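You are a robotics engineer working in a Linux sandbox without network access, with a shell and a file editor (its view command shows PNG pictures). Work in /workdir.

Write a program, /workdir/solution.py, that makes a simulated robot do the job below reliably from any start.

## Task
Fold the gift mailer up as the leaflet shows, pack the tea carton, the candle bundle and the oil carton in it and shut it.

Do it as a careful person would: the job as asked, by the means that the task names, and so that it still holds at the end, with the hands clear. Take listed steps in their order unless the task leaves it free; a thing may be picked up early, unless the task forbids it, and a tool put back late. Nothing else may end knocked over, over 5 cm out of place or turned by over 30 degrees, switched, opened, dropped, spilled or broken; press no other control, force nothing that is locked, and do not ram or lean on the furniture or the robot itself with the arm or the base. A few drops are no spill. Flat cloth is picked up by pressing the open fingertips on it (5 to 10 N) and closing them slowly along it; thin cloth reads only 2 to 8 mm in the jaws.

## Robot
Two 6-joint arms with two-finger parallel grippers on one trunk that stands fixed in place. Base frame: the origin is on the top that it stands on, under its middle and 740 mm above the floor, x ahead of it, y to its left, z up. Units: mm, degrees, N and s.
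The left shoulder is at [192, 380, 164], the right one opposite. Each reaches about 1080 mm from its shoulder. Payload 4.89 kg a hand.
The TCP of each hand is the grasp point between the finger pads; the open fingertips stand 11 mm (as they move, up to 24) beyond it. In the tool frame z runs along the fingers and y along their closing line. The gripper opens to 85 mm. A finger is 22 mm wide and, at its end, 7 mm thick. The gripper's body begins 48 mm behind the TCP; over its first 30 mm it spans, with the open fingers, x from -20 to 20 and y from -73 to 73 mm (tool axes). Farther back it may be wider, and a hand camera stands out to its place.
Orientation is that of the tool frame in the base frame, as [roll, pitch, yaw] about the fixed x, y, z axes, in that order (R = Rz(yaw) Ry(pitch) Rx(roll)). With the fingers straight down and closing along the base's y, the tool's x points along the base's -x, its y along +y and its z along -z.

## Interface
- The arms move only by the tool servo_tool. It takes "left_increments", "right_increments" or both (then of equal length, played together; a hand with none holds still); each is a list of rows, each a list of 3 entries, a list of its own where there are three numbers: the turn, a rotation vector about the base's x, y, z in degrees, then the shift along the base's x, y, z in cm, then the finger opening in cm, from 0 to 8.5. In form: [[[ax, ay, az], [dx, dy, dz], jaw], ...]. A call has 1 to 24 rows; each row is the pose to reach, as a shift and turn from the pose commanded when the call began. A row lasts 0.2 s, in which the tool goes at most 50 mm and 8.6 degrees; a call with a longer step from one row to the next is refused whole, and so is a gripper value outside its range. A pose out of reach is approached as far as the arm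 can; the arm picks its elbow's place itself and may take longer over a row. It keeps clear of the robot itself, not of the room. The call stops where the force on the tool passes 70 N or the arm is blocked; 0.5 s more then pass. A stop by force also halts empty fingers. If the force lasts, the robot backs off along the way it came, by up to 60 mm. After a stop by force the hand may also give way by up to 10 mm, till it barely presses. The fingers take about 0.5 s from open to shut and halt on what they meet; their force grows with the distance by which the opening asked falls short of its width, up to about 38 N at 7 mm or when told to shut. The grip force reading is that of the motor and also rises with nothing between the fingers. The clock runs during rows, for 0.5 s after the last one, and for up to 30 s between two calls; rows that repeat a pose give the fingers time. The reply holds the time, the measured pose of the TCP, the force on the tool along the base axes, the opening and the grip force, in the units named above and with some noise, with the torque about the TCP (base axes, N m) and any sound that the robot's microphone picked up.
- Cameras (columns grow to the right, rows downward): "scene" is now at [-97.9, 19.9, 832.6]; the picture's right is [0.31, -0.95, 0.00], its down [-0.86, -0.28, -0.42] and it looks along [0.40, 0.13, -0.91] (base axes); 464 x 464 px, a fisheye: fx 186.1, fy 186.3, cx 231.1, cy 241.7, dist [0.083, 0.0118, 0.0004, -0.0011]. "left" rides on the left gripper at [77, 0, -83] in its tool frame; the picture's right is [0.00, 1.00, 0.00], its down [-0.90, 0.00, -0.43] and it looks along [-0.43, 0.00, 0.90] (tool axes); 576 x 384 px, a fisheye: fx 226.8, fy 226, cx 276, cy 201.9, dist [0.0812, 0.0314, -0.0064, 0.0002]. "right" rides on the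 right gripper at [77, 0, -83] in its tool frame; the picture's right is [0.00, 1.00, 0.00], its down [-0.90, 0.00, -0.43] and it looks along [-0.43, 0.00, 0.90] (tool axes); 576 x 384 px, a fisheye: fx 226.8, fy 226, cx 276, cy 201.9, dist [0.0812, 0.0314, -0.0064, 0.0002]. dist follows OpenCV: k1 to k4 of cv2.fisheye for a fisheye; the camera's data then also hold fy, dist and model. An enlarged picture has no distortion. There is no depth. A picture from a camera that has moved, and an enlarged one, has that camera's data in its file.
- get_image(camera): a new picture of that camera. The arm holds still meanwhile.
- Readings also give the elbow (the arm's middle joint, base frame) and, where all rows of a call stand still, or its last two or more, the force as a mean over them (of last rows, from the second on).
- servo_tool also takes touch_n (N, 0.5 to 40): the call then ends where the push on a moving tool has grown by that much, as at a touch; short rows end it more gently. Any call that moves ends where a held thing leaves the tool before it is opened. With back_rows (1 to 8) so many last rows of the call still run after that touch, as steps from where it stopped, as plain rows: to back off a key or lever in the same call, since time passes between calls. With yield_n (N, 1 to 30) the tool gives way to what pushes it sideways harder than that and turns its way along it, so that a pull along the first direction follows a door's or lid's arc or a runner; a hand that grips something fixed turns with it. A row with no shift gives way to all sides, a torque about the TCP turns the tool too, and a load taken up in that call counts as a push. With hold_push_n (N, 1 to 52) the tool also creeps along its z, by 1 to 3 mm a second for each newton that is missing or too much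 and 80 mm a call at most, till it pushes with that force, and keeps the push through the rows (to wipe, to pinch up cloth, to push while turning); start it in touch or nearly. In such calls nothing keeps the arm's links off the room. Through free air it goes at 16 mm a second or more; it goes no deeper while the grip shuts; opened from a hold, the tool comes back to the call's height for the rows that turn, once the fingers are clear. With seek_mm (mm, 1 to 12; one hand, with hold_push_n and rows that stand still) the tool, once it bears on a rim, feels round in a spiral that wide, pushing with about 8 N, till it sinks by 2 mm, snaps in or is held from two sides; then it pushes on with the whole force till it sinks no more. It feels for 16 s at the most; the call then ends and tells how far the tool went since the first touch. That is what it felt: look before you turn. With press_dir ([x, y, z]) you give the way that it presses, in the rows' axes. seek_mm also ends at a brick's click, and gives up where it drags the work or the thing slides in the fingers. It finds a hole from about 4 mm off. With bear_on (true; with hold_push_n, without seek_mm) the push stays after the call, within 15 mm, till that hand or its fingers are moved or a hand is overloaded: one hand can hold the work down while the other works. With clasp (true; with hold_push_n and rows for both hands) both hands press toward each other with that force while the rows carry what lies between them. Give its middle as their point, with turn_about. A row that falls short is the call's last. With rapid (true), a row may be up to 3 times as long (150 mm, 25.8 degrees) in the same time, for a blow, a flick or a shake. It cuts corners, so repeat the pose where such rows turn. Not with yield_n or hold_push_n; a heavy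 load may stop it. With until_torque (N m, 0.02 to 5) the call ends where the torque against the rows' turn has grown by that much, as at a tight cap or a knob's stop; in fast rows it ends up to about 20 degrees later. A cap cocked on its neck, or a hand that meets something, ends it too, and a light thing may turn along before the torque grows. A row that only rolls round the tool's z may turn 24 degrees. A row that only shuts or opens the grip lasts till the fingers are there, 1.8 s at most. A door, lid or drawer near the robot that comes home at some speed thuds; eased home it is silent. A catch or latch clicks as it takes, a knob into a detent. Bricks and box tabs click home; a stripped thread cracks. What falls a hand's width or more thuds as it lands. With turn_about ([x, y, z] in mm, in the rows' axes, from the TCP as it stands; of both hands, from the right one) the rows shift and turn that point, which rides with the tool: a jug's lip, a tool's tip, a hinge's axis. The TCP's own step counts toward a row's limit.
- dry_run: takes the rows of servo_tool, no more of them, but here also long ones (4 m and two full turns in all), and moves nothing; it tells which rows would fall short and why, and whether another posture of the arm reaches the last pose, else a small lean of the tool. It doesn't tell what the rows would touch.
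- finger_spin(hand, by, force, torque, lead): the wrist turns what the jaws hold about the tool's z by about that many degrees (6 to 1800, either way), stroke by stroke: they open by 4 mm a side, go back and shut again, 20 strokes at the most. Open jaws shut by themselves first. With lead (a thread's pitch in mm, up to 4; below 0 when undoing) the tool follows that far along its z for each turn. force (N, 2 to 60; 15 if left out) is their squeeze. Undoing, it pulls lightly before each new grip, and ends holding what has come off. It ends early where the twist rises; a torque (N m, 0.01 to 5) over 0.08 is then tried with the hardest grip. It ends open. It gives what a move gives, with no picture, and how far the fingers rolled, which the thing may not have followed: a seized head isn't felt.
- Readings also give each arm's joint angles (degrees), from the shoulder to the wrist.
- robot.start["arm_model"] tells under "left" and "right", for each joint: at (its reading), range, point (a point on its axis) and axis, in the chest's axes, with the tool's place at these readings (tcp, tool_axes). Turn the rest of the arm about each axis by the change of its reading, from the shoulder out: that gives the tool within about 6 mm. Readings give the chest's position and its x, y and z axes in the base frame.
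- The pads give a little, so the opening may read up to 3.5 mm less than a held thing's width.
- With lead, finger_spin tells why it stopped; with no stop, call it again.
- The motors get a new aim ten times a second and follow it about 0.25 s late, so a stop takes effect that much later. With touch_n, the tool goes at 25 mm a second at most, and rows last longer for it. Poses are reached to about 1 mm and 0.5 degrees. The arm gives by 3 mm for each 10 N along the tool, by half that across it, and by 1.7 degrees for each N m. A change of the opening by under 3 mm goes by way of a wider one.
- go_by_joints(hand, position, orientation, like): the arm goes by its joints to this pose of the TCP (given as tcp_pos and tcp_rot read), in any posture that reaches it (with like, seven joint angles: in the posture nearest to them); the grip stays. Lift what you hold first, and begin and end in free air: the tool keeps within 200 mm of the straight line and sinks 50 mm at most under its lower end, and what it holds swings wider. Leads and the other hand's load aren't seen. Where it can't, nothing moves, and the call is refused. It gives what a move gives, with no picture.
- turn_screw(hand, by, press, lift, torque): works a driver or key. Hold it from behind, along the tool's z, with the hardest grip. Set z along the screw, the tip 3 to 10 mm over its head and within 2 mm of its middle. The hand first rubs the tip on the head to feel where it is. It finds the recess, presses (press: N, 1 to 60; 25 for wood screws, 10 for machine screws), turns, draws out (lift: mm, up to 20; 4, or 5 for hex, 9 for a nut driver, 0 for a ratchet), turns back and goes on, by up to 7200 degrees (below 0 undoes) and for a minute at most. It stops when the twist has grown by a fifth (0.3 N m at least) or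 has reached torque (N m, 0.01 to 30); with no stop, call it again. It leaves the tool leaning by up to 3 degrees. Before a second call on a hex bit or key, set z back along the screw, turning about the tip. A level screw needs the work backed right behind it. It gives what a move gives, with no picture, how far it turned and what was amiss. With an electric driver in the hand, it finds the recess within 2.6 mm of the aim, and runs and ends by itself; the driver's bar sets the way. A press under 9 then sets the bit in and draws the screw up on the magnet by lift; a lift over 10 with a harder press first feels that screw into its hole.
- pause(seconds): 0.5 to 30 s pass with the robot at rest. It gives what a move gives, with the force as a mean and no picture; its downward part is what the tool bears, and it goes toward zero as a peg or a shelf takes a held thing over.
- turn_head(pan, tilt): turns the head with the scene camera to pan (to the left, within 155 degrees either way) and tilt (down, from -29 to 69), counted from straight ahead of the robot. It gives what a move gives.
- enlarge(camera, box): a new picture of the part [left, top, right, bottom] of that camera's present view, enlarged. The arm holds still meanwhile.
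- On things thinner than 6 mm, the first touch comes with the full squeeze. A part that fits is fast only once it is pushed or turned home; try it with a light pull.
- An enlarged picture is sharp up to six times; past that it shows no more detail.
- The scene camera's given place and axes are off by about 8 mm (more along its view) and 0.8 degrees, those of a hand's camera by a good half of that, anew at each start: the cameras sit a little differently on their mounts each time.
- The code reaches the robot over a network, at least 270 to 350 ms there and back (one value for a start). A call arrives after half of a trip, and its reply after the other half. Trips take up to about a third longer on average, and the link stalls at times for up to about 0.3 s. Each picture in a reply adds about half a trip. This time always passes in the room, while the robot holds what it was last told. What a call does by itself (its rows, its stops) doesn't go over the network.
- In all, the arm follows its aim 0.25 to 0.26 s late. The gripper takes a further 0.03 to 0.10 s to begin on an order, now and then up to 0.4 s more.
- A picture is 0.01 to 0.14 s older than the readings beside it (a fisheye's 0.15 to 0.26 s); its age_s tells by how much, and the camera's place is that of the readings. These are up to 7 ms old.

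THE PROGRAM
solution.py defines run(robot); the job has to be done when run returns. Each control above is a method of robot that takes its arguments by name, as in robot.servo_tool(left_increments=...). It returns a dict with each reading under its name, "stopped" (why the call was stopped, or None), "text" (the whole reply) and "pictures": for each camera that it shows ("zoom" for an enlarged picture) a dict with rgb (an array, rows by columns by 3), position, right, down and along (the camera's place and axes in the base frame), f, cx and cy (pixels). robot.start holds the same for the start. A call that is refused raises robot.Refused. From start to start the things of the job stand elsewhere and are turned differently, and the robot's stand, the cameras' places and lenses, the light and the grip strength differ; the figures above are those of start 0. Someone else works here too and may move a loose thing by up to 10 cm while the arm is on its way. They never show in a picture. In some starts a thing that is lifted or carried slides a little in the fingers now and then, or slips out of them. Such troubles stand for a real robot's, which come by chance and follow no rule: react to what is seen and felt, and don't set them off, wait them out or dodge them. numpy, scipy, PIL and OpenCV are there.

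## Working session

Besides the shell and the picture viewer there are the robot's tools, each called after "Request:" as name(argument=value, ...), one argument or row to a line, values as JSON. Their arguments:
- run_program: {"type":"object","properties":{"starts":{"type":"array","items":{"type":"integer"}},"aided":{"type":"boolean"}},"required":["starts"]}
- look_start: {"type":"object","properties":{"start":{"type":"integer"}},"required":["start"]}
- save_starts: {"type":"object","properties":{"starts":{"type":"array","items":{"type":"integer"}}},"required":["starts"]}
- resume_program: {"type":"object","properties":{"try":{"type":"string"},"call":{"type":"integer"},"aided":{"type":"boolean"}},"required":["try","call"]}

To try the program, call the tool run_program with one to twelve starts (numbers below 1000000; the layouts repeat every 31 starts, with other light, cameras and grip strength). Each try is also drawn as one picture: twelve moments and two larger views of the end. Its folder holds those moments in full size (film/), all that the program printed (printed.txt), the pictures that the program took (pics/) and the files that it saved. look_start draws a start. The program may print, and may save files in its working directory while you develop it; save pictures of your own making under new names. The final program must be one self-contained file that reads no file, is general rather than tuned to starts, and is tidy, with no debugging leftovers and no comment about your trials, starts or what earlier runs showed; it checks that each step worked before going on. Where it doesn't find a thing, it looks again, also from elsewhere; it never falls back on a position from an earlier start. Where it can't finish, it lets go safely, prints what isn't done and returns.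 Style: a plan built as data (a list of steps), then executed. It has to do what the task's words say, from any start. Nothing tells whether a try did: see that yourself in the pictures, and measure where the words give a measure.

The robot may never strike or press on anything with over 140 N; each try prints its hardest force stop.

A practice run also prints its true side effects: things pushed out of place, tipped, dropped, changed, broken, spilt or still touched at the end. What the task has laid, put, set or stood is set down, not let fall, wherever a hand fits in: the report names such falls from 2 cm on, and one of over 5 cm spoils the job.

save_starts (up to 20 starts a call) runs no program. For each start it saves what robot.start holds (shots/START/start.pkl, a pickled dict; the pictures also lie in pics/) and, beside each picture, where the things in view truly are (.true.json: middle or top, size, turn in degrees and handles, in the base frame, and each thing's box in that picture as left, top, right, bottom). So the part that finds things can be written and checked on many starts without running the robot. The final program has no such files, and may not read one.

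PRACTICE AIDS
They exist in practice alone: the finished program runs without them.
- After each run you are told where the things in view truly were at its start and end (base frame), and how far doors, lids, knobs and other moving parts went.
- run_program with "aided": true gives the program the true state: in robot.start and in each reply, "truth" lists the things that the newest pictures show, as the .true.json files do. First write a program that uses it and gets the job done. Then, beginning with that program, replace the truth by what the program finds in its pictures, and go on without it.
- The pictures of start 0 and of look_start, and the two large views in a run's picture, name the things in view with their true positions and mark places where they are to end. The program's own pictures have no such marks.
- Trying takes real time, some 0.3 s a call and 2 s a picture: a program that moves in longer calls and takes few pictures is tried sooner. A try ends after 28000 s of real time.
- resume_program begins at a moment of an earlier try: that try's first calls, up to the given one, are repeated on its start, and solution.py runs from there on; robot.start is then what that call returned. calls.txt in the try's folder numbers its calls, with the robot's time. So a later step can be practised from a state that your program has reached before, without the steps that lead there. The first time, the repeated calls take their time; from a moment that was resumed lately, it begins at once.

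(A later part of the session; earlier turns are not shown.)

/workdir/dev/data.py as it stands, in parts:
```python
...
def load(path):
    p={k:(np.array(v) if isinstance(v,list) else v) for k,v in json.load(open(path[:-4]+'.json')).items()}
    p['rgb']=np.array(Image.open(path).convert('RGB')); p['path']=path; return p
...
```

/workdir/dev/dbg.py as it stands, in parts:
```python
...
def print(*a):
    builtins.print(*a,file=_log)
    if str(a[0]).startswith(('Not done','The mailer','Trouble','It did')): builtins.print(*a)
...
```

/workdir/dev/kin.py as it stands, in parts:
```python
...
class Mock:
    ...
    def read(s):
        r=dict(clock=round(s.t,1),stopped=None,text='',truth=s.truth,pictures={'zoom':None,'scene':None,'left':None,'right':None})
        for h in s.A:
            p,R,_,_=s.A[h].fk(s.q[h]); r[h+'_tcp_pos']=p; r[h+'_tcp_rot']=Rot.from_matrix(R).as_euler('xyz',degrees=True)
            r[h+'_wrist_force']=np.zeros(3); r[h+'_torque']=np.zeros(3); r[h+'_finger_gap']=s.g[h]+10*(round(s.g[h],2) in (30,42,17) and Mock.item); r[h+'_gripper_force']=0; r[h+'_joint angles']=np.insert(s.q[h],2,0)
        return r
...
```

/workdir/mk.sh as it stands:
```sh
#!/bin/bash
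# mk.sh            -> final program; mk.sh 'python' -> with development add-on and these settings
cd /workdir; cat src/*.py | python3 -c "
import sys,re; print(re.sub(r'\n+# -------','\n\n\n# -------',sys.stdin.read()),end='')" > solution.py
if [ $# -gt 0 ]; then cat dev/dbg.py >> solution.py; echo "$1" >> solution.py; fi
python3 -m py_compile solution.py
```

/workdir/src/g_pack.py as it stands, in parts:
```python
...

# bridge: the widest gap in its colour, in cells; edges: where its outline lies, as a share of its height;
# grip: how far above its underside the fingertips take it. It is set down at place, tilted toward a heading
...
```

Request:
resume_program(
  try="099_start151",
  call=299,
  aided=true,
)

```text
start 151: the program ran to its end; ended at 884 s after 93 calls; force stops 0; side effects: none; picture: runs/104_start151/film.png
truly, at the start (base frame, mm): gift mailer middle [200.0, 227.0, 2.0], turned 113.0 degrees; tea carton middle [123.0, 613.0, 18.0], turned 87.0 degrees; gift mailer inside top [197.0, 225.0, 3.0], turned 113.0 degrees; candle bundle middle [283.0, 598.0, 18.0], turned 82.0 degrees; oil carton middle [203.0, 605.0, 20.0], turned 87.0 degrees; gift mailer left front ear middle [335.0, 151.0, 2.0], turned to -0.0 degrees (shut 90.0, open 0.0); gift mailer left inner wall middle [281.0, 37.0, 2.0], turned to 0.0 degrees (shut 90.0, open 0.0); gift mailer left wall top middle [267.0, 71.0, 2.0], turned to 0.0 degrees (shut 90.0, open 0.0); gift mailer left outer wall middle [252.0, 105.0, 2.0], turned to 0.0 degrees (shut 90.0, open 0.0); gift mailer front wall middle [288.0, 264.0, 2.0], turned to 0.0 degrees (shut 90.0, open 0.0); gift mailer left back ear middle [162.0, 77.0, 2.0], turned to 0.0 degrees (shut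 90.0, open 0.0)
truly, at the end (base frame, mm): gift mailer middle [280.0, 0.0, 2.0], turned -91.0 degrees; tea carton middle [314.0, 19.0, 13.0], turned -91.0 degrees; gift mailer inside top [284.0, 0.0, 3.0], turned -91.0 degrees; candle bundle middle [245.0, 21.0, 13.0], turned -92.0 degrees; oil carton middle [288.0, -67.0, 15.0], turned -1.0 degrees; order board middle [208.0, 605.0, 4.0], turned 85.0 degrees
truly, parts that move: gift mailer left front ear turns from 90 (shut) to 0 (open) degrees: -0 at the start, -0 to 89.5 on the way, 89.5 at the end; gift mailer left inner wall turns from 90 (shut) to 0 (open) degrees: 0 at the start, 0 to 96.9 on the way, 96.9 at the end; gift mailer left wall top turns from 90 (shut) to 0 (open) degrees: 0 at the start, 0 to 82.5 on the way, 82.5 at the end; gift mailer left outer wall turns from 90 (shut) to 0 (open) degrees: 0 at the start, 0 to 89.6 on the way, 89.6 at the end; gift mailer front wall turns from 90 (shut) to 0 (open) degrees: 0 at the start, 0 to 86.6 on the way, 83.9 at the end; gift mailer left back ear turns from 90 (shut) to 0 (open) degrees: 0 at the start, 0 to 0 on the way, 0 at the end; gift mailer right lid wing turns from 90 (shut) to 0 (open) degrees: -0.7 at the start, -0.7 to -0.7 on the way, -0.7 at the end; gift mailer left lid wing turns from 90 (shut) to 0 (open) degrees: 0.2 at the start, 0.2 to 0.2 on the way, 0.2 at the end
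The mailer is folded, packed and shut.
```

```bash
cd /workdir; d=$(ls -d runs/*_start151 | tail -1); echo $d; cat $d/log.txt | sed -n '/off can/,/ok pack the candle/p;/off oil/,/ok pack the oil/p' | cut -c1-220 | sed 's/ R:22[^|]*|/ |/'
```

```text
runs/104_start151
  [21] off can 0.0 [-1.5, 0.4, -6.9]
  [24] L:-20,-5,85 F(-1,-0,1) g40 | 279,-1,y-91 
  [26] L:-22,-28,27 F(-0,-1,-1) g40 | 279,-1,y-91 
  [28] L:-22,-33,12 F(0,-2,2) g40 | 279,-1,y-91 
  [29] set can tip [-22, -33, 12] F [0, -2, 2] foot 1.0 mid 18.0 tilt 20 279,-1,y-91 
  [31] L:-22,-32,15 F(-0,0,0) g44 | 279,-1,y-91 F84
  [33] L:-22,13,137 F(0,0,0) g44 | 279,-1,y-91 
  [35] L:-230,0,190 F(0,-0,-1) g0 | 279,-1,y-91 
  [37] find can [5.0, 2.0, -0.0] 2.7
[37] t=799 ok pack the candle bundle tea [-14, 35, 13] y0 t0 | can [-21, -34, 13] y-1 t0
  [73] off oil 0.0 [-0.6, -0.3, -2.9]
  [76] L:34,3,88 F(0,0,-0) g28 | 279,-1,y-91 
  [78] L:58,8,30 F(-0,0,0) g28 | 279,-1,y-91 
  [80] L:60,9,24 F(1,-2,5) g28 | 279,-1,y-91 
  [81] set oil tip [60, 9, 24] F [1, -2, 5] foot 11.0 mid 27.0 tilt 19 279,-1,y-91 
  [83] L:60,8,26 F(-1,-1,0) g31 | 280,0,y-91 
  [85] L:17,8,150 F(-0,0,0) g31 | 280,0,y-91 
  [87] L:-230,1,190 F(-0,-1,-0) g0 | 280,0,y-91 
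  [89] find oil [3.0, 2.0, 1.0] 1.4
[89] t=870 ok pack the oil carton tea [-20, 34, 13] y0 t0 | can [-20, -35, 13] y-1 t0 | oil [67, 9, 15] y90 t0
```

```bash
cd /workdir && python3 - <<'E'
import json,glob
for d in sorted(glob.glob('runs/099_start*')):
    v=[]
    for f in sorted(glob.glob(d+'/snap_*.json')):
        s=json.load(open(f))
        v+=[(s['tag'][:14],t['now']) for t in s['truth'] if t['name']=='gift mailer front wall']
    last={}
    for a,b in v: last[a]=b
    print(d[-8:],list(last.values())[-7:])
for f in sorted(glob.glob('runs/104_start151/snap_*.json')):
    s=json.load(open(f)); 
    if 22<int(f[-8:-5])<38: print(f[-8:-5],[t['now'] for t in s['truth'] if t['name']=='gift mailer front wall'],end=' ')
E
```

```text
start123 [86.6, 86.5, 86.5, 86.5, 86.3, 89.7, 83.9]
start127 [87.0, 87.0, 86.9, 86.9, 85.3, 85.3, 84.1]
start128 [86.8, 86.7, 86.7, 86.7, 86.7, 86.7, 83.9]
start129 [86.2, 86.1, 86.0, 86.0, 84.6, 84.6, 83.8]
start131 [87.0, 86.9, 86.9, 86.9, 86.9, 86.9, 83.9]
start132 [87.1, 87.1, 87.1, 87.1, 84.8, 84.8, 84.1]
start134 [87.3, 87.2, 87.2, 87.2, 85.6, 85.6, 84.1]
start135 [86.1, 86.1, 86.0, 86.0, 86.0, 86.0, 84.3]
start137 [87.4, 87.4, 87.0, 87.0, 85.0, 85.0, 84.0]
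start139 [86.6, 86.6, 86.5, 86.5, 84.5, 84.5, 83.9]
start148 [87.2, 87.1, 87.1, 85.1, 85.1, 85.1, 84.3]
start151 [87.4, 87.3, 87.2, 87.2, 86.6, 86.2, 87.0]
024 [86.6] 026 [86.6] 028 [86.6] 029 [86.6] 031 [83.9] 033 [83.9] 035 [] 036 [] 037 [] 
```

```bash
cd /workdir && python3 - <<'E'
p='/workdir/src/g_pack.py'; s=open(p).read()
print(s[s.index('# bridge'):s.index('GOODS =')])
E
./mk.sh 'pass'
```

```text
# bridge: the widest gap in its colour, in cells; edges: where its outline lies, as a share of its height;
# grip: how far above its underside the fingertips take it. It is set down at place, tilted toward a heading
# so that the knuckles clear the walls.
Item = namedtuple('Item', 'name size colour bridge edges grip place tilt to')
TEA = Item('tea carton', vec(104, 52, 19), green, 12, 0.5, 9, Frame(-25, 28, 0), 19, -90)
CANDLES = Item('candle bundle', vec(110, 40, 21), yellow, 45, 0.3, 4.5, Frame(-21, -34, 0), 20, 90)
OIL = Item('oil carton', vec(78, 27, 24), purple, 12, 0.5, 10, Frame(65, 6, 90), 19, 180)
```

Request:
run_program(
  starts=[152,153,154,155,156,157,158,159],
  aided=true,
)

```text
start 152: the program ran to its end; ended at 951 s after 379 calls; force stops 0; side effects: none; picture: runs/105_start152/film.png
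truly, at the start (base frame, mm): gift mailer middle [290.0, 260.0, 2.0], turned 70.0 degrees; tea carton middle [216.0, 682.0, 18.0], turned 77.0 degrees; gift mailer inside top [286.0, 262.0, 3.0], turned 70.0 degrees; candle bundle middle [370.0, 641.0, 18.0], turned 72.0 degrees; oil carton middle [293.0, 662.0, 20.0], turned 77.0 degrees; gift mailer left front ear middle [337.0, 113.0, 2.0], turned to -0.0 degrees (shut 90.0, open 0.0); gift mailer left wall top middle [232.0, 101.0, 2.0], turned to 0.0 degrees (shut 90.0, open 0.0); gift mailer left inner wall middle [220.0, 66.0, 2.0], turned to 0.0 degrees (shut 90.0, open 0.0); gift mailer left outer wall middle [245.0, 136.0, 2.0], turned to 0.0 degrees (shut 90.0, open 0.0); gift mailer front wall middle [379.0, 228.0, 2.0], turned to 0.0 degrees (shut 90.0, open 0.0); gift mailer left back ear middle [160.0, 177.0, 2.0], turned to 0.0 degrees (shut 90.0, open 0.0); order board middle [298.0, 660.0, 4.0], turned 75.0 degrees
truly, at the end (base frame, mm): gift mailer middle [321.0, -5.0, 2.0], turned -94.0 degrees; tea carton middle [356.0, 18.0, 13.0], turned -94.0 degrees; gift mailer inside top [325.0, -6.0, 3.0], turned -94.0 degrees; candle bundle middle [288.0, 16.0, 13.0], turned -94.0 degrees; oil carton middle [323.0, -64.0, 15.0], turned -4.0 degrees; order board middle [298.0, 660.0, 4.0], turned 75.0 degrees
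truly, parts that move: gift mailer left front ear turns from 90 (shut) to 0 (open) degrees: -0 at the start, -26.8 to 151 on the way, 89.5 at the end; gift mailer left wall top turns from 90 (shut) to 0 (open) degrees: 0 at the start, -0.8 to 98 on the way, 80.7 at the end; gift mailer left inner wall turns from 90 (shut) to 0 (open) degrees: 0 at the start, -0.1 to 108.7 on the way, 98.6 at the end; gift mailer left outer wall turns from 90 (shut) to 0 (open) degrees: 0 at the start, 0 to 90.4 on the way, 89.7 at the end; gift mailer front wall turns from 90 (shut) to 0 (open) degrees: 0 at the start, 0 to 146.2 on the way, 83.8 at the end; gift mailer left back ear turns from 90 (shut) to 0 (open) degrees: 0 at the start, -72.7 to 147.6 on the way, 89.6 at the end; gift mailer back wall turns from 90 (shut) to 0 (open) degrees: -0 at the start, -0.1 to 159.5 on the way, 91.1 at the end; gift mailer right front ear turns from 90 (shut) to 0 (open) degrees: -0 at the start, -26.8 to 151.2 on the way, 89.5 at the end
The mailer is folded, packed and shut.

start 153: the program ran to its end; ended at 1199 s after 478 calls; force stops 0; side effects: none; picture: runs/105_start153/film.png
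truly, at the start (base frame, mm): gift mailer middle [198.0, 299.0, 2.0], turned -175.0 degrees; tea carton middle [204.0, 659.0, 18.0], turned 75.0 degrees; gift mailer inside top [198.0, 295.0, 3.0], turned -175.0 degrees; candle bundle middle [357.0, 612.0, 18.0], turned 70.0 degrees; oil carton middle [280.0, 635.0, 20.0], turned 75.0 degrees; gift mailer left lid wing middle [327.0, 120.0, 2.0], turned to 0.0 degrees (shut 90.0, open 0.0); gift mailer left back ear middle [329.0, 217.0, 2.0], turned to 0.0 degrees (shut 90.0, open 0.0); order board middle [285.0, 634.0, 4.0], turned 73.0 degrees
truly, at the end (base frame, mm): gift mailer middle [321.0, -5.0, 2.0], turned -91.0 degrees; tea carton middle [354.0, 21.0, 13.0], turned -91.0 degrees; gift mailer inside top [325.0, -5.0, 3.0], turned -91.0 degrees; candle bundle middle [287.0, 15.0, 13.0], turned -92.0 degrees; oil carton middle [332.0, -68.0, 15.0], turned -2.0 degrees; order board middle [285.0, 634.0, 4.0], turned 73.0 degrees
truly, parts that move: gift mailer left lid wing turns from 90 (shut) to 0 (open) degrees: 0 at the start, -0.5 to 151.3 on the way, 89.2 at the end; gift mailer left back ear turns from 90 (shut) to 0 (open) degrees: 0 at the start, -74.2 to 148.4 on the way, 89.6 at the end; gift mailer lid turns from 90 (shut) to 0 (open) degrees: 0 at the start, -62.5 to 91.1 on the way, 91 at the end; gift mailer back wall turns from 90 (shut) to 0 (open) degrees: -0 at the start, -0.1 to 159.9 on the way, 91.1 at the end; gift mailer tuck flap turns from 90 (shut) to 0 (open) degrees: -0 at the start, -0 to 125.8 on the way, 88.5 at the end; gift mailer left outer wall turns from 90 (shut) to 0 (open) degrees: 0 at the start, 0 to 90.4 on the way, 89.7 at the end; gift mailer left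 wall top turns from 90 (shut) to 0 (open) degrees: 0 at the start, -0.8 to 98 on the way, 80.8 at the end; gift mailer left inner wall turns from 90 (shut) to 0 (open) degrees: 0 at the start, 0 to 108.8 on the way, 98.5 at the end
It did not work to fold the right front ear in.
Trouble while trying to pack the oil carton: a finger came down on something at the oil carton.
The mailer is folded, packed and shut.

start 154: the program ran to its end; ended at 920 s after 366 calls; force stops 0; side effects: none; picture: runs/105_start154/film.png
truly, at the start (base frame, mm): gift mailer middle [339.0, 263.0, 2.0], turned 37.0 degrees; tea carton middle [229.0, 727.0, 18.0], turned -76.0 degrees; gift mailer inside top [337.0, 266.0, 3.0], turned 37.0 degrees; candle bundle middle [73.0, 694.0, 18.0], turned -81.0 degrees; oil carton middle [151.0, 711.0, 20.0], turned -76.0 degrees; order board middle [146.0, 710.0, 4.0], turned -78.0 degrees; gift mailer front wall middle [397.0, 188.0, 2.0], turned to 0.0 degrees (shut 90.0, open 0.0); gift mailer left front ear middle [299.0, 114.0, 2.0], turned to -0.0 degrees (shut 90.0, open 0.0); gift mailer right front ear middle [494.0, 263.0, 2.0], turned to -0.0 degrees (shut 90.0, open 0.0); gift mailer left outer wall middle [234.0, 183.0, 2.0], turned to 0.0 degrees (shut 90.0, open 0.0); gift mailer left wall top middle [204.0, 160.0, 2.0], turned to 0.0 degrees (shut 90.0, open 0.0); gift mailer right outer wall middle [444.0, 344.0, 2.0], turned to -0.0 degrees (shut 90.0, open 0.0); gift mailer tuck flap middle [169.0, 485.0, 2.0], turned to -0.0 degrees (shut 90.0, open 0.0); gift mailer left inner wall middle [175.0, 138.0, 2.0], turned to 0.0 degrees (shut 90.0, open 0.0); gift mailer right wall top middle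 [474.0, 367.0, 2.0], turned to 0.0 degrees (shut 90.0, open 0.0)
truly, at the end (base frame, mm): gift mailer middle [322.0, -4.0, 2.0], turned -91.0 degrees; tea carton middle [356.0, 20.0, 13.0], turned 89.0 degrees; gift mailer inside top [326.0, -4.0, 3.0], turned -91.0 degrees; candle bundle middle [289.0, 19.0, 13.0], turned 88.0 degrees; oil carton middle [328.0, -65.0, 15.0], turned 178.0 degrees; order board middle [146.0, 710.0, 4.0], turned -78.0 degrees
truly, parts that move: gift mailer front wall turns from 90 (shut) to 0 (open) degrees: 0 at the start, 0 to 147 on the way, 83.7 at the end; gift mailer left front ear turns from 90 (shut) to 0 (open) degrees: -0 at the start, -27.9 to 154.8 on the way, 89.9 at the end; gift mailer right front ear turns from 90 (shut) to 0 (open) degrees: -0 at the start, -27.9 to 153.2 on the way, 89.8 at the end; gift mailer left outer wall turns from 90 (shut) to 0 (open) degrees: 0 at the start, 0 to 90.4 on the way, 89.7 at the end; gift mailer left wall top turns from 90 (shut) to 0 (open) degrees: 0 at the start, -0.9 to 98 on the way, 80.5 at the end; gift mailer right outer wall turns from 90 (shut) to 0 (open) degrees: -0 at the start, -0 to 90.4 on the way, 89.7 at the end; gift mailer tuck flap turns from 90 (shut) to 0 (open) degrees: -0 at the start, -0 to 125.1 on the way, 88.5 at the end; gift mailer left inner wall turns from 90 (shut) to 0 (open) degrees: 0 at the start, 0 to 109.2 on the way, 98.8 at the end
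The mailer is folded, packed and shut.

start 155: the program ran to its end; ended at 993 s after 389 calls; force stops 0; side effects: none; picture: runs/105_start155/film.png
truly, at the start (base frame, mm): gift mailer middle [206.0, 221.0, 2.0], turned 106.0 degrees; tea carton middle [333.0, 618.0, 18.0], turned -91.0 degrees; gift mailer inside top [202.0, 220.0, 3.0], turned 106.0 degrees; candle bundle middle [173.0, 625.0, 18.0], turned -96.0 degrees; oil carton middle [253.0, 622.0, 20.0], turned -91.0 degrees; gift mailer left front ear middle [330.0, 128.0, 2.0], turned to -0.0 degrees (shut 90.0, open 0.0); order board middle [248.0, 622.0, 4.0], turned -93.0 degrees; gift mailer left inner wall middle [262.0, 22.0, 2.0], turned to 0.0 degrees (shut 90.0, open 0.0); gift mailer left wall top middle [252.0, 57.0, 2.0], turned to 0.0 degrees (shut 90.0, open 0.0); gift mailer left outer wall middle [242.0, 93.0, 2.0], turned to 0.0 degrees (shut 90.0, open 0.0); gift mailer front wall middle [297.0, 247.0, 2.0], turned to 0.0 degrees (shut 90.0, open 0.0); gift mailer left back ear middle [148.0, 77.0, 2.0], turned to 0.0 degrees (shut 90.0, open 0.0)
truly, at the end (base frame, mm): gift mailer middle [325.0, 2.0, 2.0], turned -91.0 degrees; tea carton middle [358.0, 30.0, 13.0], turned 89.0 degrees; gift mailer inside top [329.0, 2.0, 3.0], turned -91.0 degrees; candle bundle middle [291.0, 21.0, 13.0], turned 89.0 degrees; oil carton middle [332.0, -58.0, 15.0], turned 180.0 degrees; order board middle [248.0, 622.0, 4.0], turned -93.0 degrees
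truly, parts that move: gift mailer left front ear turns from 90 (shut) to 0 (open) degrees: -0 at the start, -28.3 to 152.3 on the way, 89.5 at the end; gift mailer left inner wall turns from 90 (shut) to 0 (open) degrees: 0 at the start, 0 to 109.2 on the way, 99 at the end; gift mailer left wall top turns from 90 (shut) to 0 (open) degrees: 0 at the start, -0.8 to 98.6 on the way, 80.3 at the end; gift mailer left outer wall turns from 90 (shut) to 0 (open) degrees: 0 at the start, 0 to 90.4 on the way, 89.7 at the end; gift mailer front wall turns from 90 (shut) to 0 (open) degrees: 0 at the start, 0 to 147.3 on the way, 83.9 at the end; gift mailer left back ear turns from 90 (shut) to 0 (open) degrees: 0 at the start, -73.6 to 149.2 on the way, 89.6 at the end; gift mailer back wall turns from 90 (shut) to 0 (open) degrees: -0 at the start, -0 to 159.8 on the way, 91.1 at the end; gift mailer right front ear turns from 90 (shut) to 0 (open) degrees: -0 at the start, -28.3 to 151.7 on the way, 89.8 at the end
The mailer is folded, packed and shut.

start 156: the program ran to its end; ended at 1065 s after 432 calls; force stops 0; side effects: none; picture: runs/105_start156/film.png
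truly, at the start (base frame, mm): gift mailer middle [315.0, 292.0, 2.0], turned 89.0 degrees; tea carton middle [171.0, 679.0, 18.0], turned -86.0 degrees; gift mailer inside top [311.0, 292.0, 3.0], turned 89.0 degrees; candle bundle middle [11.0, 675.0, 18.0], turned -91.0 degrees; oil carton middle [91.0, 677.0, 20.0], turned -86.0 degrees; gift mailer left front ear middle [407.0, 167.0, 2.0], turned to -0.0 degrees (shut 90.0, open 0.0); gift mailer left inner wall middle [311.0, 85.0, 2.0], turned to 0.0 degrees (shut 90.0, open 0.0); gift mailer left wall top middle [312.0, 122.0, 2.0], turned to 0.0 degrees (shut 90.0, open 0.0); gift mailer left outer wall middle [312.0, 159.0, 2.0], turned to 0.0 degrees (shut 90.0, open 0.0); order board middle [86.0, 677.0, 4.0], turned -88.0 degrees; gift mailer front wall middle [410.0, 290.0, 2.0], turned to 0.0 degrees (shut 90.0, open 0.0); gift mailer right inner wall middle [318.0, 498.0, 2.0], turned to 0.0 degrees (shut 90.0, open 0.0); gift mailer left back ear middle [218.0, 171.0, 2.0], turned to 0.0 degrees (shut 90.0, open 0.0); gift mailer right wall top middle [318.0, 461.0, 2.0], turned to 0.0 degrees (shut 90.0, open 0.0)
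truly, at the end (base frame, mm): gift mailer middle [322.0, -3.0, 2.0], turned -92.0 degrees; tea carton middle [356.0, 22.0, 13.0], turned 88.0 degrees; gift mailer inside top [326.0, -3.0, 3.0], turned -92.0 degrees; candle bundle middle [288.0, 16.0, 13.0], turned 88.0 degrees; oil carton middle [327.0, -62.0, 15.0], turned 178.0 degrees; order board middle [86.0, 677.0, 4.0], turned -88.0 degrees
truly, parts that move: gift mailer left front ear turns from 90 (shut) to 0 (open) degrees: -0 at the start, -27.9 to 152.4 on the way, 89.5 at the end; gift mailer left inner wall turns from 90 (shut) to 0 (open) degrees: 0 at the start, 0 to 108.3 on the way, 99.4 at the end; gift mailer left wall top turns from 90 (shut) to 0 (open) degrees: 0 at the start, -1 to 97.9 on the way, 79.9 at the end; gift mailer left outer wall turns from 90 (shut) to 0 (open) degrees: 0 at the start, 0 to 90.4 on the way, 89.7 at the end; gift mailer front wall turns from 90 (shut) to 0 (open) degrees: 0 at the start, 0 to 147 on the way, 83.8 at the end; gift mailer right inner wall turns from 90 (shut) to 0 (open) degrees: 0 at the start, 0 to 109.3 on the way, 98.5 at the end; gift mailer left back ear turns from 90 (shut) to 0 (open) degrees: 0 at the start, -74 to 149.9 on the way, 89.6 at the end; gift mailer right wall top turns from 90 (shut) to 0 (open) degrees: 0 at the start, -0.7 to 97.9 on the way, 80.8 at the end
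Trouble while trying to pack the oil carton: the left hand lost its hold.
Trouble while trying to pack the oil carton: the oil carton has moved.
The mailer is folded, packed and shut.

start 157: the program ran to its end; ended at 1060 s after 431 calls; force stops 0; side effects: none; picture: runs/105_start157/film.png
truly, at the start (base frame, mm): gift mailer middle [248.0, 364.0, 2.0], turned 109.0 degrees; tea carton middle [156.0, 760.0, 18.0], turned 77.0 degrees; gift mailer inside top [245.0, 362.0, 3.0], turned 109.0 degrees; candle bundle middle [311.0, 719.0, 18.0], turned 72.0 degrees; oil carton middle [233.0, 740.0, 20.0], turned 77.0 degrees; order board middle [238.0, 738.0, 4.0], turned 75.0 degrees; gift mailer left inner wall middle [315.0, 168.0, 2.0], turned to 0.0 degrees (shut 90.0, open 0.0); gift mailer left wall top middle [303.0, 203.0, 2.0], turned to 0.0 degrees (shut 90.0, open 0.0); gift mailer left front ear middle [377.0, 278.0, 2.0], turned to -0.0 degrees (shut 90.0, open 0.0); gift mailer left outer wall middle [291.0, 238.0, 2.0], turned to 0.0 degrees (shut 90.0, open 0.0); gift mailer left back ear middle [199.0, 217.0, 2.0], turned to 0.0 degrees (shut 90.0, open 0.0)
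truly, at the end (base frame, mm): gift mailer middle [321.0, -1.0, 2.0], turned -91.0 degrees; tea carton middle [354.0, 26.0, 13.0], turned -91.0 degrees; gift mailer inside top [325.0, -1.0, 3.0], turned -91.0 degrees; candle bundle middle [286.0, 18.0, 13.0], turned -92.0 degrees; oil carton middle [325.0, -61.0, 15.0], turned -2.0 degrees; order board middle [238.0, 738.0, 4.0], turned 75.0 degrees
truly, parts that move: gift mailer left inner wall turns from 90 (shut) to 0 (open) degrees: 0 at the start, 0 to 109.8 on the way, 95 at the end; gift mailer left wall top turns from 90 (shut) to 0 (open) degrees: 0 at the start, -0.8 to 97.9 on the way, 84.3 at the end; gift mailer left front ear turns from 90 (shut) to 0 (open) degrees: -0 at the start, -27.9 to 152 on the way, 89.5 at the end; gift mailer left outer wall turns from 90 (shut) to 0 (open) degrees: 0 at the start, 0 to 90.4 on the way, 89.6 at the end; gift mailer left back ear turns from 90 (shut) to 0 (open) degrees: 0 at the start, -75.1 to 149.2 on the way, 89.6 at the end; gift mailer right front ear turns from 90 (shut) to 0 (open) degrees: -0 at the start, -27.9 to 152.8 on the way, 89.5 at the end; gift mailer right inner wall turns from 90 (shut) to 0 (open) degrees: 0 at the start, 0 to 109.6 on the way, 98 at the end; gift mailer right wall top turns from 90 (shut) to 0 (open) degrees: 0 at the start, -0.9 to 99 on the way, 81.3 at the end
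The mailer is folded, packed and shut.

start 158: the program ran to its end; ended at 1006 s after 401 calls; force stops 0; side effects: none; picture: runs/105_start158/film.png
truly, at the start (base frame, mm): gift mailer middle [272.0, 383.0, 2.0], turned 94.0 degrees; tea carton middle [108.0, 722.0, 18.0], turned 100.0 degrees; gift mailer inside top [268.0, 383.0, 3.0], turned 94.0 degrees; candle bundle middle [267.0, 743.0, 18.0], turned 95.0 degrees; oil carton middle [188.0, 733.0, 20.0], turned 100.0 degrees; gift mailer left inner wall middle [287.0, 177.0, 2.0], turned to 0.0 degrees (shut 90.0, open 0.0); gift mailer left front ear middle [375.0, 268.0, 2.0], turned to -0.0 degrees (shut 90.0, open 0.0); gift mailer left wall top middle [284.0, 214.0, 2.0], turned to 0.0 degrees (shut 90.0, open 0.0); order board middle [192.0, 733.0, 4.0], turned 98.0 degrees; gift mailer left outer wall middle [281.0, 251.0, 2.0], turned to 0.0 degrees (shut 90.0, open 0.0); gift mailer front wall middle [367.0, 390.0, 2.0], turned to 0.0 degrees (shut 90.0, open 0.0)
truly, at the end (base frame, mm): gift mailer middle [327.0, 1.0, 2.0], turned -91.0 degrees; tea carton middle [360.0, 29.0, 13.0], turned -91.0 degrees; gift mailer inside top [331.0, 1.0, 3.0], turned -91.0 degrees; candle bundle middle [292.0, 23.0, 13.0], turned -90.0 degrees; oil carton middle [332.0, -58.0, 15.0], turned 1.0 degrees; order board middle [192.0, 733.0, 4.0], turned 98.0 degrees
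truly, parts that move: gift mailer left inner wall turns from 90 (shut) to 0 (open) degrees: 0 at the start, 0 to 109.6 on the way, 92.1 at the end; gift mailer left front ear turns from 90 (shut) to 0 (open) degrees: -0 at the start, -27.9 to 152.3 on the way, 89.5 at the end; gift mailer left wall top turns from 90 (shut) to 0 (open) degrees: 0 at the start, -0.9 to 98.9 on the way, 87.3 at the end; gift mailer left outer wall turns from 90 (shut) to 0 (open) degrees: 0 at the start, 0 to 90.4 on the way, 89.6 at the end; gift mailer front wall turns from 90 (shut) to 0 (open) degrees: 0 at the start, 0 to 146.8 on the way, 84.3 at the end; gift mailer right inner wall turns from 90 (shut) to 0 (open) degrees: 0 at the start, 0 to 109.7 on the way, 98.4 at the end; gift mailer right wall top turns from 90 (shut) to 0 (open) degrees: 0 at the start, -0.9 to 98.6 on the way, 81 at the end; gift mailer right front ear turns from 90 (shut) to 0 (open) degrees: -0 at the start, -27.9 to 151.6 on the way, 89.5 at the end
The mailer is folded, packed and shut.

start 159: the program ran to its end; ended at 1084 s after 441 calls; force stops 4, the hardest at 70 N; side effects: none; picture: runs/105_start159/film.png
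truly, at the start (base frame, mm): gift mailer middle [305.0, 256.0, 2.0], turned 99.0 degrees; tea carton middle [322.0, 678.0, 18.0], turned -87.0 degrees; gift mailer inside top [301.0, 255.0, 3.0], turned 99.0 degrees; candle bundle middle [162.0, 676.0, 18.0], turned -92.0 degrees; oil carton middle [242.0, 677.0, 20.0], turned -87.0 degrees; order board middle [237.0, 677.0, 4.0], turned -89.0 degrees
truly, at the end (base frame, mm): gift mailer middle [312.0, 1.0, 2.0], turned -90.0 degrees; tea carton middle [343.0, 30.0, 13.0], turned 90.0 degrees; gift mailer inside top [316.0, 1.0, 3.0], turned -90.0 degrees; candle bundle middle [283.0, 24.0, 13.0], turned 91.0 degrees; oil carton middle [315.0, -61.0, 15.0], turned -180.0 degrees; order board middle [237.0, 677.0, 4.0], turned -89.0 degrees
truly, parts that move: gift mailer left outer wall turns from 90 (shut) to 0 (open) degrees: 0 at the start, 0 to 90.4 on the way, 89.7 at the end; gift mailer left wall top turns from 90 (shut) to 0 (open) degrees: 0 at the start, -0.8 to 98.5 on the way, 80.8 at the end; gift mailer left inner wall turns from 90 (shut) to 0 (open) degrees: 0 at the start, 0 to 109 on the way, 98.5 at the end; gift mailer left front ear turns from 90 (shut) to 0 (open) degrees: -0 at the start, -26.3 to 152.1 on the way, 89.5 at the end; gift mailer left back ear turns from 90 (shut) to 0 (open) degrees: 0 at the start, -74.2 to 147.4 on the way, 89.6 at the end; gift mailer front wall turns from 90 (shut) to 0 (open) degrees: 0 at the start, 0 to 146 on the way, 83.9 at the end; gift mailer back wall turns from 90 (shut) to 0 (open) degrees: -0 at the start, -0 to 159.9 on the way, 91.1 at the end; gift mailer left lid wing turns from 90 (shut) to 0 (open) degrees: 0 at the start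, 0 to 151.7 on the way, 89.2 at the end
Trouble while trying to roll the left wall in and lock its tabs: the work is jammed.
Trouble while trying to pack the oil carton: the oil carton is not between the fingers.
The mailer is folded, packed and shut.
```

```bash
cd /workdir; for d in runs/105_start*; do echo $d; grep -E " set |ok pack the oil|shut the lid|Trouble|It did|Not done|FAILED|STOP.*limit" $d/log.txt | cut -c1-170; done
```

```text
runs/105_start152
[27] t=44 ok set the camera right [[3.98, -0.58, 3.71, -0.58, 0.47, -0.04], [0.4, 6.5, -1.5, -0.1, 0.0, 0.0], [-8.3, -0.8, 1.7, 0.0, -0.2, 0.0]]
  [273] set tea tip [-22, 25, 18] F [1, -1, 0] foot 4.0 mid 22.0 tilt 19 318,-1,y-90 
  [298] set can tip [-16, -33, 12] F [0, 0, 0] foot 1.0 mid 18.0 tilt 21 323,-1,y-90 
  [318] set oil tip [61, 9, 16] F [-2, -1, 3] foot 3.0 mid 19.0 tilt 19 326,-1,y-90 F84
[323] t=798 ok pack the oil carton tea [-25, 35, 13] y0 t0 | can [-19, -34, 13] y-1 t0 | oil [59, 6, 15] y90 t0
[378] t=945 ok tuck the flap in and shut the lid tea [-25, 33, 13] y0 t0 | can [-19, -34, 13] y0 t0 | oil [59, 6, 15] y90 t0
runs/105_start153
[28] t=46 ok set the camera right [[-6.36, -11.35, 0.35, -0.15, -0.16, 0.09], [5.9, -4.0, 2.6, 0.1, 0.1, -0.0], [1.5, 3.8, -0.7, -0.1, 0.0, -0.0]]
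It did not work to fold the right front ear in.
  [358] set tea tip [-25, 24, 18] F [0, -1, 3] foot 3.0 mid 20.0 tilt 19 318,-3,y-90 RBE90
  [383] set can tip [-21, -33, 11] F [0, -1, 2] foot 1.0 mid 18.0 tilt 19 321,-3,y-91 
Trouble while trying to pack the oil carton: a finger came down on something at the oil carton.
  [416] set oil tip [63, 14, 17] F [0, 0, -1] foot 3.0 mid 19.0 tilt 19 324,-3,y-91 F84
[421] t=1042 ok pack the oil carton tea [-27, 34, 13] y0 t0 | can [-19, -33, 13] y0 t0 | oil [63, 13, 15] y90 t0
[477] t=1193 ok tuck the flap in and shut the lid tea [-27, 33, 13] y0 t0 | can [-19, -34, 13] y-1 t0 | oil [63, 12, 15] y89 t0
runs/105_start154
[27] t=44 ok set the camera right [[-4.21, -5.6, -9.66, 0.0, -0.14, -0.2], [1.5, 1.5, -0.6, -0.0, 0.0, -0.0], [-1.2, -3.9, 1.9, 0.1, -0.0, 0.0]]
  [258] set tea tip [-25, 24, 19] F [0, 0, 0] foot 3.0 mid 21.0 tilt 19 317,-2,y-90 
  [284] set can tip [-20, -32, 11] F [-1, 1, 2] foot 1.0 mid 18.0 tilt 20 321,-2,y-91 
  [305] set oil tip [60, 7, 17] F [0, 0, 1] foot 3.0 mid 19.0 tilt 19 324,-2,y-91 F84
[310] t=770 ok pack the oil carton tea [-25, 34, 13] y-180 t0 | can [-21, -33, 13] y-180 t0 | oil [61, 8, 15] y-90 t0
[365] t=914 ok tuck the flap in and shut the lid tea [-25, 34, 13] y-180 t0 | can [-22, -33, 13] y179 t0 | oil [61, 7, 15] y-91 t0
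runs/105_start155
[27] t=48 ok set the camera right [[-6.04, 1.78, 20.07, 0.05, -0.38, 0.33], [-2.8, -1.5, 1.1, 0.0, -0.1, 0.0], [0.5, 2.7, -0.7, -0.1, 0.0, -0.0]]
  [273] set tea tip [-26, 25, 19] F [0, 1, -1] foot 5.0 mid 23.0 tilt 19 319,1,y-90 
  [308] set can tip [-22, -32, 12] F [0, 2, 1] foot 1.0 mid 18.0 tilt 20 323,1,y-90 
  [328] set oil tip [61, 7, 16] F [-1, -1, 3] foot 3.0 mid 19.0 tilt 19 326,1,y-90 F84
[333] t=840 ok pack the oil carton tea [-29, 34, 13] y-180 t0 | can [-20, -32, 13] y179 t0 | oil [60, 8, 15] y-90 t0
[388] t=986 ok tuck the flap in and shut the lid tea [-29, 33, 13] y-180 t0 | can [-18, -34, 13] y-180 t0 | oil [60, 8, 15] y-89 t0
runs/105_start156
[27] t=43 ok set the camera right [[-2.82, 6.32, -9.93, -0.9, -0.19, 0.45], [-1.7, 1.8, -0.6, -0.0, -0.0, 0.0], [-0.5, -2.7, 1.7, 0.1, -0.0, 0.0]]
  [285] set tea tip [-26, 24, 19] F [0, 0, 0] foot 3.0 mid 21.0 tilt 19 320,1,y-90 
  [321] set can tip [-22, -32, 11] F [-1, -1, 2] foot 0.0 mid 17.0 tilt 20 324,1,y-90 
Trouble while trying to pack the oil carton: the left hand lost its hold.
Trouble while trying to pack the oil carton: the oil carton has moved.
  [370] set oil tip [60, 6, 17] F [0, -1, 2] foot 3.0 mid 19.0 tilt 19 326,1,y-90 F84
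[375] t=912 ok pack the oil carton tea [-24, 34, 13] y-180 t0 | can [-17, -35, 13] y179 t0 | oil [60, 5, 15] y-91 t0
[431] t=1058 ok tuck the flap in and shut the lid tea [-26, 33, 13] y-180 t0 | can [-18, -35, 13] y-180 t0 | oil [59, 7, 15] y-90 t0
runs/105_start157
[27] t=44 ok set the camera right [[-0.22, 0.94, -13.11, 0.7, 0.55, 0.49], [-1.4, -5.1, 2.4, 0.1, -0.0, 0.0], [2.5, -2.7, 1.5, 0.1, 0.1, -0.0]]
  [325] set tea tip [-25, 24, 19] F [0, -1, 0] foot 5.0 mid 22.0 tilt 19 317,0,y-90 RBE90
  [350] set can tip [-21, -32, 11] F [0, 0, 2] foot 1.0 mid 18.0 tilt 20 321,0,y-90 
  [370] set oil tip [62, 7, 16] F [-2, -1, 6] foot 3.0 mid 19.0 tilt 19 324,0,y-90 F84
[375] t=910 ok pack the oil carton tea [-28, 34, 13] y0 t0 | can [-19, -34, 13] y0 t0 | oil [60, 7, 15] y90 t0
[430] t=1054 ok tuck the flap in and shut the lid tea [-28, 33, 13] y0 t0 | can [-18, -35, 13] y-1 t0 | oil [60, 5, 15] y89 t0
runs/105_start158
[27] t=46 ok set the camera right [[-0.91, -1.1, -13.19, -0.64, -0.04, -0.11], [7.8, -0.1, 7.4, 0.0, 0.1, -0.0], [0.3, -1.0, 0.4, 0.0, 0.0, -0.0]]
  [295] set tea tip [-27, 24, 18] F [0, 1, -1] foot 5.0 mid 22.0 tilt 19 319,0,y-90 
  [320] set can tip [-23, -32, 11] F [-1, 1, 4] foot 1.0 mid 17.0 tilt 19 323,0,y-90 
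  [340] set oil tip [61, 7, 17] F [-1, -1, 4] foot 3.0 mid 19.0 tilt 19 327,0,y-90 F84
[345] t=854 ok pack the oil carton tea [-29, 34, 13] y-1 t0 | can [-22, -34, 13] y0 t0 | oil [59, 7, 15] y91 t0
[400] t=999 ok tuck the flap in and shut the lid tea [-29, 33, 13] y0 t0 | can [-21, -35, 13] y1 t0 | oil [59, 6, 15] y92 t0
runs/105_start159
[27] t=42 ok set the camera right [[-6.47, -10.12, -1.03, 0.17, -0.31, 0.64], [-0.4, -1.2, 0.5, 0.0, -0.0, 0.0], [-3.3, 2.7, -0.0, -0.1, -0.1, 0.0]]
Trouble while trying to roll the left wall in and lock its tabs: the work is jammed.
  [305] set tea tip [-26, 25, 19] F [1, -1, 0] foot 5.0 mid 22.0 tilt 19 323,-2,y-90 
  [330] set can tip [-20, -31, 12] F [1, 0, 1] foot 0.0 mid 17.0 tilt 20 328,-2,y-90 
Trouble while trying to pack the oil carton: the oil carton is not between the fingers.
  [365] set oil tip [64, 7, 16] F [0, -1, 0] foot 3.0 mid 19.0 tilt 19 330,-2,y-90 F84 L-29
[370] t=898 ok pack the oil carton tea [-30, 33, 13] y-179 t0 | can [-23, -33, 13] y-180 t0 | oil [62, 3, 15] y-89 t0
[440] t=1077 ok tuck the flap in and shut the lid tea [-29, 31, 13] y-180 t0 | can [-23, -29, 13] y-179 t0 | oil [62, 3, 15] y-90 t0
```

```bash
cd /workdir && for s in 153 156 159; do d=runs/105_start$s; echo $d; sed -n '/ok pack the candle/,/ok pack the oil/p' $d/log.txt | cut -c1-140; python3 - $d <<'E'
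import json,glob,sys
for f in sorted(glob.glob(sys.argv[1]+'/snap_*.json')):
    s=json.load(open(f))
    if 'oil' in s['tag'] or 'candle' in s['tag']:
        t=[t for t in s['truth'] if t['name']=='oil carton']
        if t: print('   ',f[-8:-5],s['cam'],t[0]['centre'],t[0]['yaw'],t[0]['tilt'],'tcp',s['read']['left_tcp_pos'],s['read']['left_finger_gap'])
E
done; sed -n '/ok pack the oil/,$p' runs/105_start159/log.txt | cut -c1-140;  sed -n '/ok swing the left wall/,/ok roll the left/p' runs/105_start159/log.txt | cut -c1-170; grep -B6 -A4 "did not work" runs/105_start153/log.txt | cut -c1-150
```

```text
runs/105_start153
[388] t=975 ok pack the candle bundle tea [-26, 34, 13] y0 t0 | can [-19, -33, 13] y0 t0
Trouble while trying to pack the oil carton: a finger came down on something at the oil carton.
  [398] no oil
  [411] off oil 7.9 [0.1, -0.3, -2.9]
  [416] set oil tip [63, 14, 17] F [0, 0, -1] foot 3.0 mid 19.0 tilt 19 324,-3,y-91 F84
[421] t=1042 ok pack the oil carton tea [-27, 34, 13] y0 t0 | can [-19, -33, 13] y0 t0 | oil [63, 13, 15] y90 t0
    370 left [280.0, 635.0, 20.0] 75.0 0 tcp [354.0, 612.3, 143.7] 64.2
    378 left [280.0, 635.0, 20.0] 75.0 0 tcp [313.0, 188.8, 143.0] 40.4
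    379 zoom [280.0, 635.0, 20.0] 75.0 0 tcp [313.0, 188.8, 143.0] 40.4
    383 zoom [280.0, 635.0, 20.0] 75.0 0 tcp [297.1, 18.0, 32.2] 40.4
    387 zoom [280.0, 635.0, 20.0] 75.0 0 tcp [325.0, 231.3, 212.2] 0.1
    388 zoom [280.0, 635.0, 20.0] 75.0 0 tcp [325.0, 231.3, 212.2] 0.1
    391 left [280.0, 635.0, 20.0] 75.0 0 tcp [280.0, 635.9, 146.9] 50.8
    397 zoom [242.0, 670.0, 20.0] 69.0 0 tcp [349.7, 792.2, 324.2] 0.0
    398 zoom [242.0, 670.0, 20.0] 69.0 0 tcp [349.7, 792.2, 324.2] 0.0
    401 left [242.0, 670.0, 20.0] 69.0 0 tcp [281.4, 634.1, 145.3] 51.1
    404 left [242.0, 670.0, 20.0] 69.0 0 tcp [244.2, 670.4, 146.5] 51.1
    411 left [307.0, 189.0, 124.0] -1.0 19 tcp [307.2, 196.0, 143.5] 26.8
    412 zoom [307.0, 189.0, 124.0] -1.0 19 tcp [307.2, 196.0, 143.5] 26.8
    416 zoom [336.0, -65.0, 19.0] -1.0 19 tcp [337.1, -58.5, 39.3] 26.8
    420 zoom [336.0, -66.0, 15.0] -1.0 0 tcp [327.1, 229.6, 213.0] 0.1
    421 zoom [336.0, -66.0, 15.0] -1.0 0 tcp [327.1, 229.6, 213.0] 0.1
runs/105_start156
[326] t=805 ok pack the candle bundle tea [-25, 34, 13] y-180 t0 | can [-17, -35, 13] y179 t0
  [335] STOP row 2 (left hand): the held thing left the tool; 
Trouble while trying to pack the oil carton: the left hand lost its hold.
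  [340] no oil
  [343] no oil
  [346] no oil
  [348] no oil
  [350] no oil
Trouble while trying to pack the oil carton: the oil carton has moved.
  [355] no oil
  [370] set oil tip [60, 6, 17] F [0, -1, 2] foot 3.0 mid 19.0 tilt 19 326,1,y-90 F84
[375] t=912 ok pack the oil carton tea [-24, 34, 13] y-180 t0 | can [-17, -35, 13] y179 t0 | oil [60, 5, 15] y-91 t0
    297 left [91.0, 677.0, 20.0] -86.0 0 tcp [13.4, 692.2, 140.4] 64.3
    309 left [91.0, 677.0, 20.0] -86.0 0 tcp [301.7, 254.2, 142.8] 64.1
    316 left [91.0, 677.0, 20.0] -86.0 0 tcp [312.0, 189.2, 141.3] 39.8
    317 zoom [91.0, 677.0, 20.0] -86.0 0 tcp [312.0, 189.2, 141.3] 39.8
    321 zoom [91.0, 677.0, 20.0] -86.0 0 tcp [298.8, 22.5, 32.3] 39.8
    325 zoom [91.0, 677.0, 20.0] -86.0 0 tcp [324.7, 234.5, 212.7] 0.0
    326 zoom [91.0, 677.0, 20.0] -86.0 0 tcp [324.7, 234.5, 212.7] 0.0
    329 left [91.0, 677.0, 20.0] -86.0 0 tcp [91.2, 693.0, 143.9] 51.5
    339 zoom [299.0, 256.0, 12.0] 145.0 0 tcp [351.2, 790.9, 322.2] 0.1
    340 zoom [299.0, 256.0, 12.0] 145.0 0 tcp [351.2, 790.9, 322.2] 0.1
    343 left [299.0, 256.0, 12.0] 145.0 0 tcp [90.5, 694.2, 145.9] 51.5
    346 left [299.0, 256.0, 12.0] 145.0 0 tcp [271.5, 650.0, 249.9] 85.2
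    348 left [299.0, 256.0, 12.0] 145.0 0 tcp [378.1, 519.5, 251.8] 85.2
    350 left [299.0, 256.0, 12.0] 145.0 0 tcp [69.8, 761.7, 250.6] 85.2
    352 left [299.0, 256.0, 12.0] 145.0 0 tcp [343.9, 339.5, 249.5] 85.2
    354 zoom [299.0, 256.0, 12.0] 145.0 0 tcp [352.0, 790.1, 323.1] 0.0
    355 zoom [299.0, 256.0, 12.0] 145.0 0 tcp [352.0, 790.1, 323.1] 0.0
    358 left [299.0, 256.0, 12.0] 145.0 0 tcp [300.1, 255.0, 146.2] 51.1
    365 left [308.0, 191.0, 122.0] 180.0 19 tcp [306.3, 198.0, 142.5] 27.3
    366 zoom [308.0, 191.0, 122.0] 180.0 19 tcp [306.3, 198.0, 142.5] 27.3
    370 zoom [331.0, -59.0, 19.0] 180.0 19 tcp [329.9, -52.2, 39.3] 27.3
    374 zoom [331.0, -59.0, 15.0] 179.0 0 tcp [326.6, 233.5, 212.4] 0.0
    375 zoom [331.0, -59.0, 15.0] 179.0 0 tcp [326.6, 233.5, 212.4] 0.0
runs/105_start159
[335] t=828 ok pack the candle bundle tea [-29, 34, 13] y-180 t0 | can [-23, -33, 13] y179 t0
Trouble while trying to pack the oil carton: the oil carton is not between the fingers.
  [347] no oil
  [350] find oil [2.0, 7.0, 2.0] 2.9
  [365] set oil tip [64, 7, 16] F [0, -1, 0] foot 3.0 mid 19.0 tilt 19 330,-2,y-90 F84 L-29
[370] t=898 ok pack the oil carton tea [-30, 33, 13] y-179 t0 | can [-23, -33, 13] y-180 t0 | oil [62, 3, 15] y-89 t0
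    317 left [242.0, 677.0, 20.0] -87.0 0 tcp [167.0, 681.8, 143.5] 64.4
    325 left [242.0, 677.0, 20.0] -87.0 0 tcp [316.0, 188.9, 143.0] 40.0
    326 zoom [242.0, 677.0, 20.0] -87.0 0 tcp [316.0, 188.9, 143.0] 40.0
    330 zoom [242.0, 677.0, 20.0] -87.0 0 tcp [303.6, 17.4, 32.5] 40.0
    334 zoom [242.0, 677.0, 20.0] -87.0 0 tcp [328.8, 231.3, 213.7] 0.0
    335 zoom [242.0, 677.0, 20.0] -87.0 0 tcp [328.8, 231.3, 213.7] 0.0
    338 left [242.0, 677.0, 20.0] -87.0 0 tcp [243.9, 679.7, 145.8] 51.6
    346 zoom [177.0, 703.0, 20.0] -90.0 0 tcp [349.6, 790.1, 323.1] 0.1
    347 zoom [177.0, 703.0, 20.0] -90.0 0 tcp [349.6, 790.1, 323.1] 0.1
    350 left [177.0, 703.0, 20.0] -90.0 0 tcp [243.5, 679.6, 144.4] 51.1
    353 left [177.0, 703.0, 20.0] -90.0 0 tcp [180.4, 710.0, 145.5] 51.1
    360 left [308.0, 191.0, 123.0] 180.0 19 tcp [311.7, 197.5, 142.0] 26.9
    361 zoom [308.0, 191.0, 123.0] 180.0 19 tcp [311.7, 197.5, 142.0] 26.9
    365 zoom [333.0, -65.0, 19.0] 180.0 19 tcp [336.6, -58.2, 38.0] 26.9
    369 zoom [332.0, -66.0, 15.0] 180.0 0 tcp [330.8, 231.9, 213.9] 0.0
    370 zoom [332.0, -66.0, 15.0] 180.0 0 tcp [330.8, 231.9, 213.9] 0.0
[370] t=898 ok pack the oil carton tea [-30, 33, 13] y-179 t0 | can [-23, -33, 13] y-180 t0 | oil [62, 3, 15] y-89 t0
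  [376] look3 err [0.3, -0.7, 0.7] [] | 330,-4,y-91 
  [399] look1 err [0.4, -0.2, 0.3] [89] | 314,2,y-90 F90 L-33 RG89
[399] t=974 ok fold the right wing in 
  [413] look1 err [0.0, 1.0, 0.4] [89] | 312,1,y-90 LG89
[413] t=1012 ok fold the left wing in 
  [437] STOP row 4 (left hand): the held thing left the tool; 
  [440] look1 err [0.6, -0.0, -0.1] [92, 88] | 312,1,y-90 F84 L91 T88
[440] t=1077 ok tuck the flap in and shut the lid tea [-29, 31, 13] y-180 t0 | can [-23, -29, 13] y-179 t0 | oil [62, 3, 15] y-90 t0
The mailer is folded, packed and shut.
[207] t=526 ok swing the left wall up 
  [211] STOP row 5 (right hand): the force on the tool passed  l[-59, -70, 50]F[0, 0, -1] r[31, 1, 8]F[-1, 2, 4]
  [216] STOP row 3 (right hand): the force on the tool passed  l[-105, -1, 61]F[-1, -1, 0] r[31, 0, 6]F[2, -2, 6]
  [221] STOP row 3 (right hand): the force on the tool passed  l[-82, 3, 35]F[0, 1, 0] r[31, 1, 6]F[1, -1, 6]
  [223] STOP row 4 (right hand): the force on the tool passed  l[-85, 11, 31]F[0, 0, 1] r[30, 2, 6]F[12, -8, 28]
Trouble while trying to roll the left wall in and lock its tabs: the work is jammed.
  [228] look1 err [0.1, -0.0, 0.2] [90, 82, 97] | 320,-2,y-90 B87 F86 LI34 LO50 LT98 L-31
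  [248] heard click, click
  [252] look1 err [0.2, 0.2, 0.1] [90, 82, 97] | 322,-1,y-90 B91 LBE90 LI99 LO90 LT80 L-26
[252] t=645 ok roll the left wall in and lock its tabs 
[200] t=462 ok swing the lid up 
  [212] look1 err [-0.1, -0.0, -0.0] [86, -30, 6, -42, -42] | 290,-16,y0 B89 LBE-41 L-32 RBE-41 T13
[212] t=503 ok raise the back wall 
  [237] look1 err [-0.6, -0.6, -0.1] [82] | 315,-2,y-90 B82 F88 RBE92
[237] t=576 ok fold the right back ear in 
  [245] look1 err [0.2, 0.2, 0.0] [-10] | 315,-3,y-90 F80 RFE90
It did not work to fold the right front ear in.
  [253] look1 err [0.2, 0.1, -0.1] [82] | 315,-3,y-90 
[253] t=633 ok fold the right front ear in 
  [270] look1 err [-0.3, -0.1, -0.1] [82] | 316,-2,y-90 B76 LBE86
[270] t=683 ok fold the left back ear in 
```

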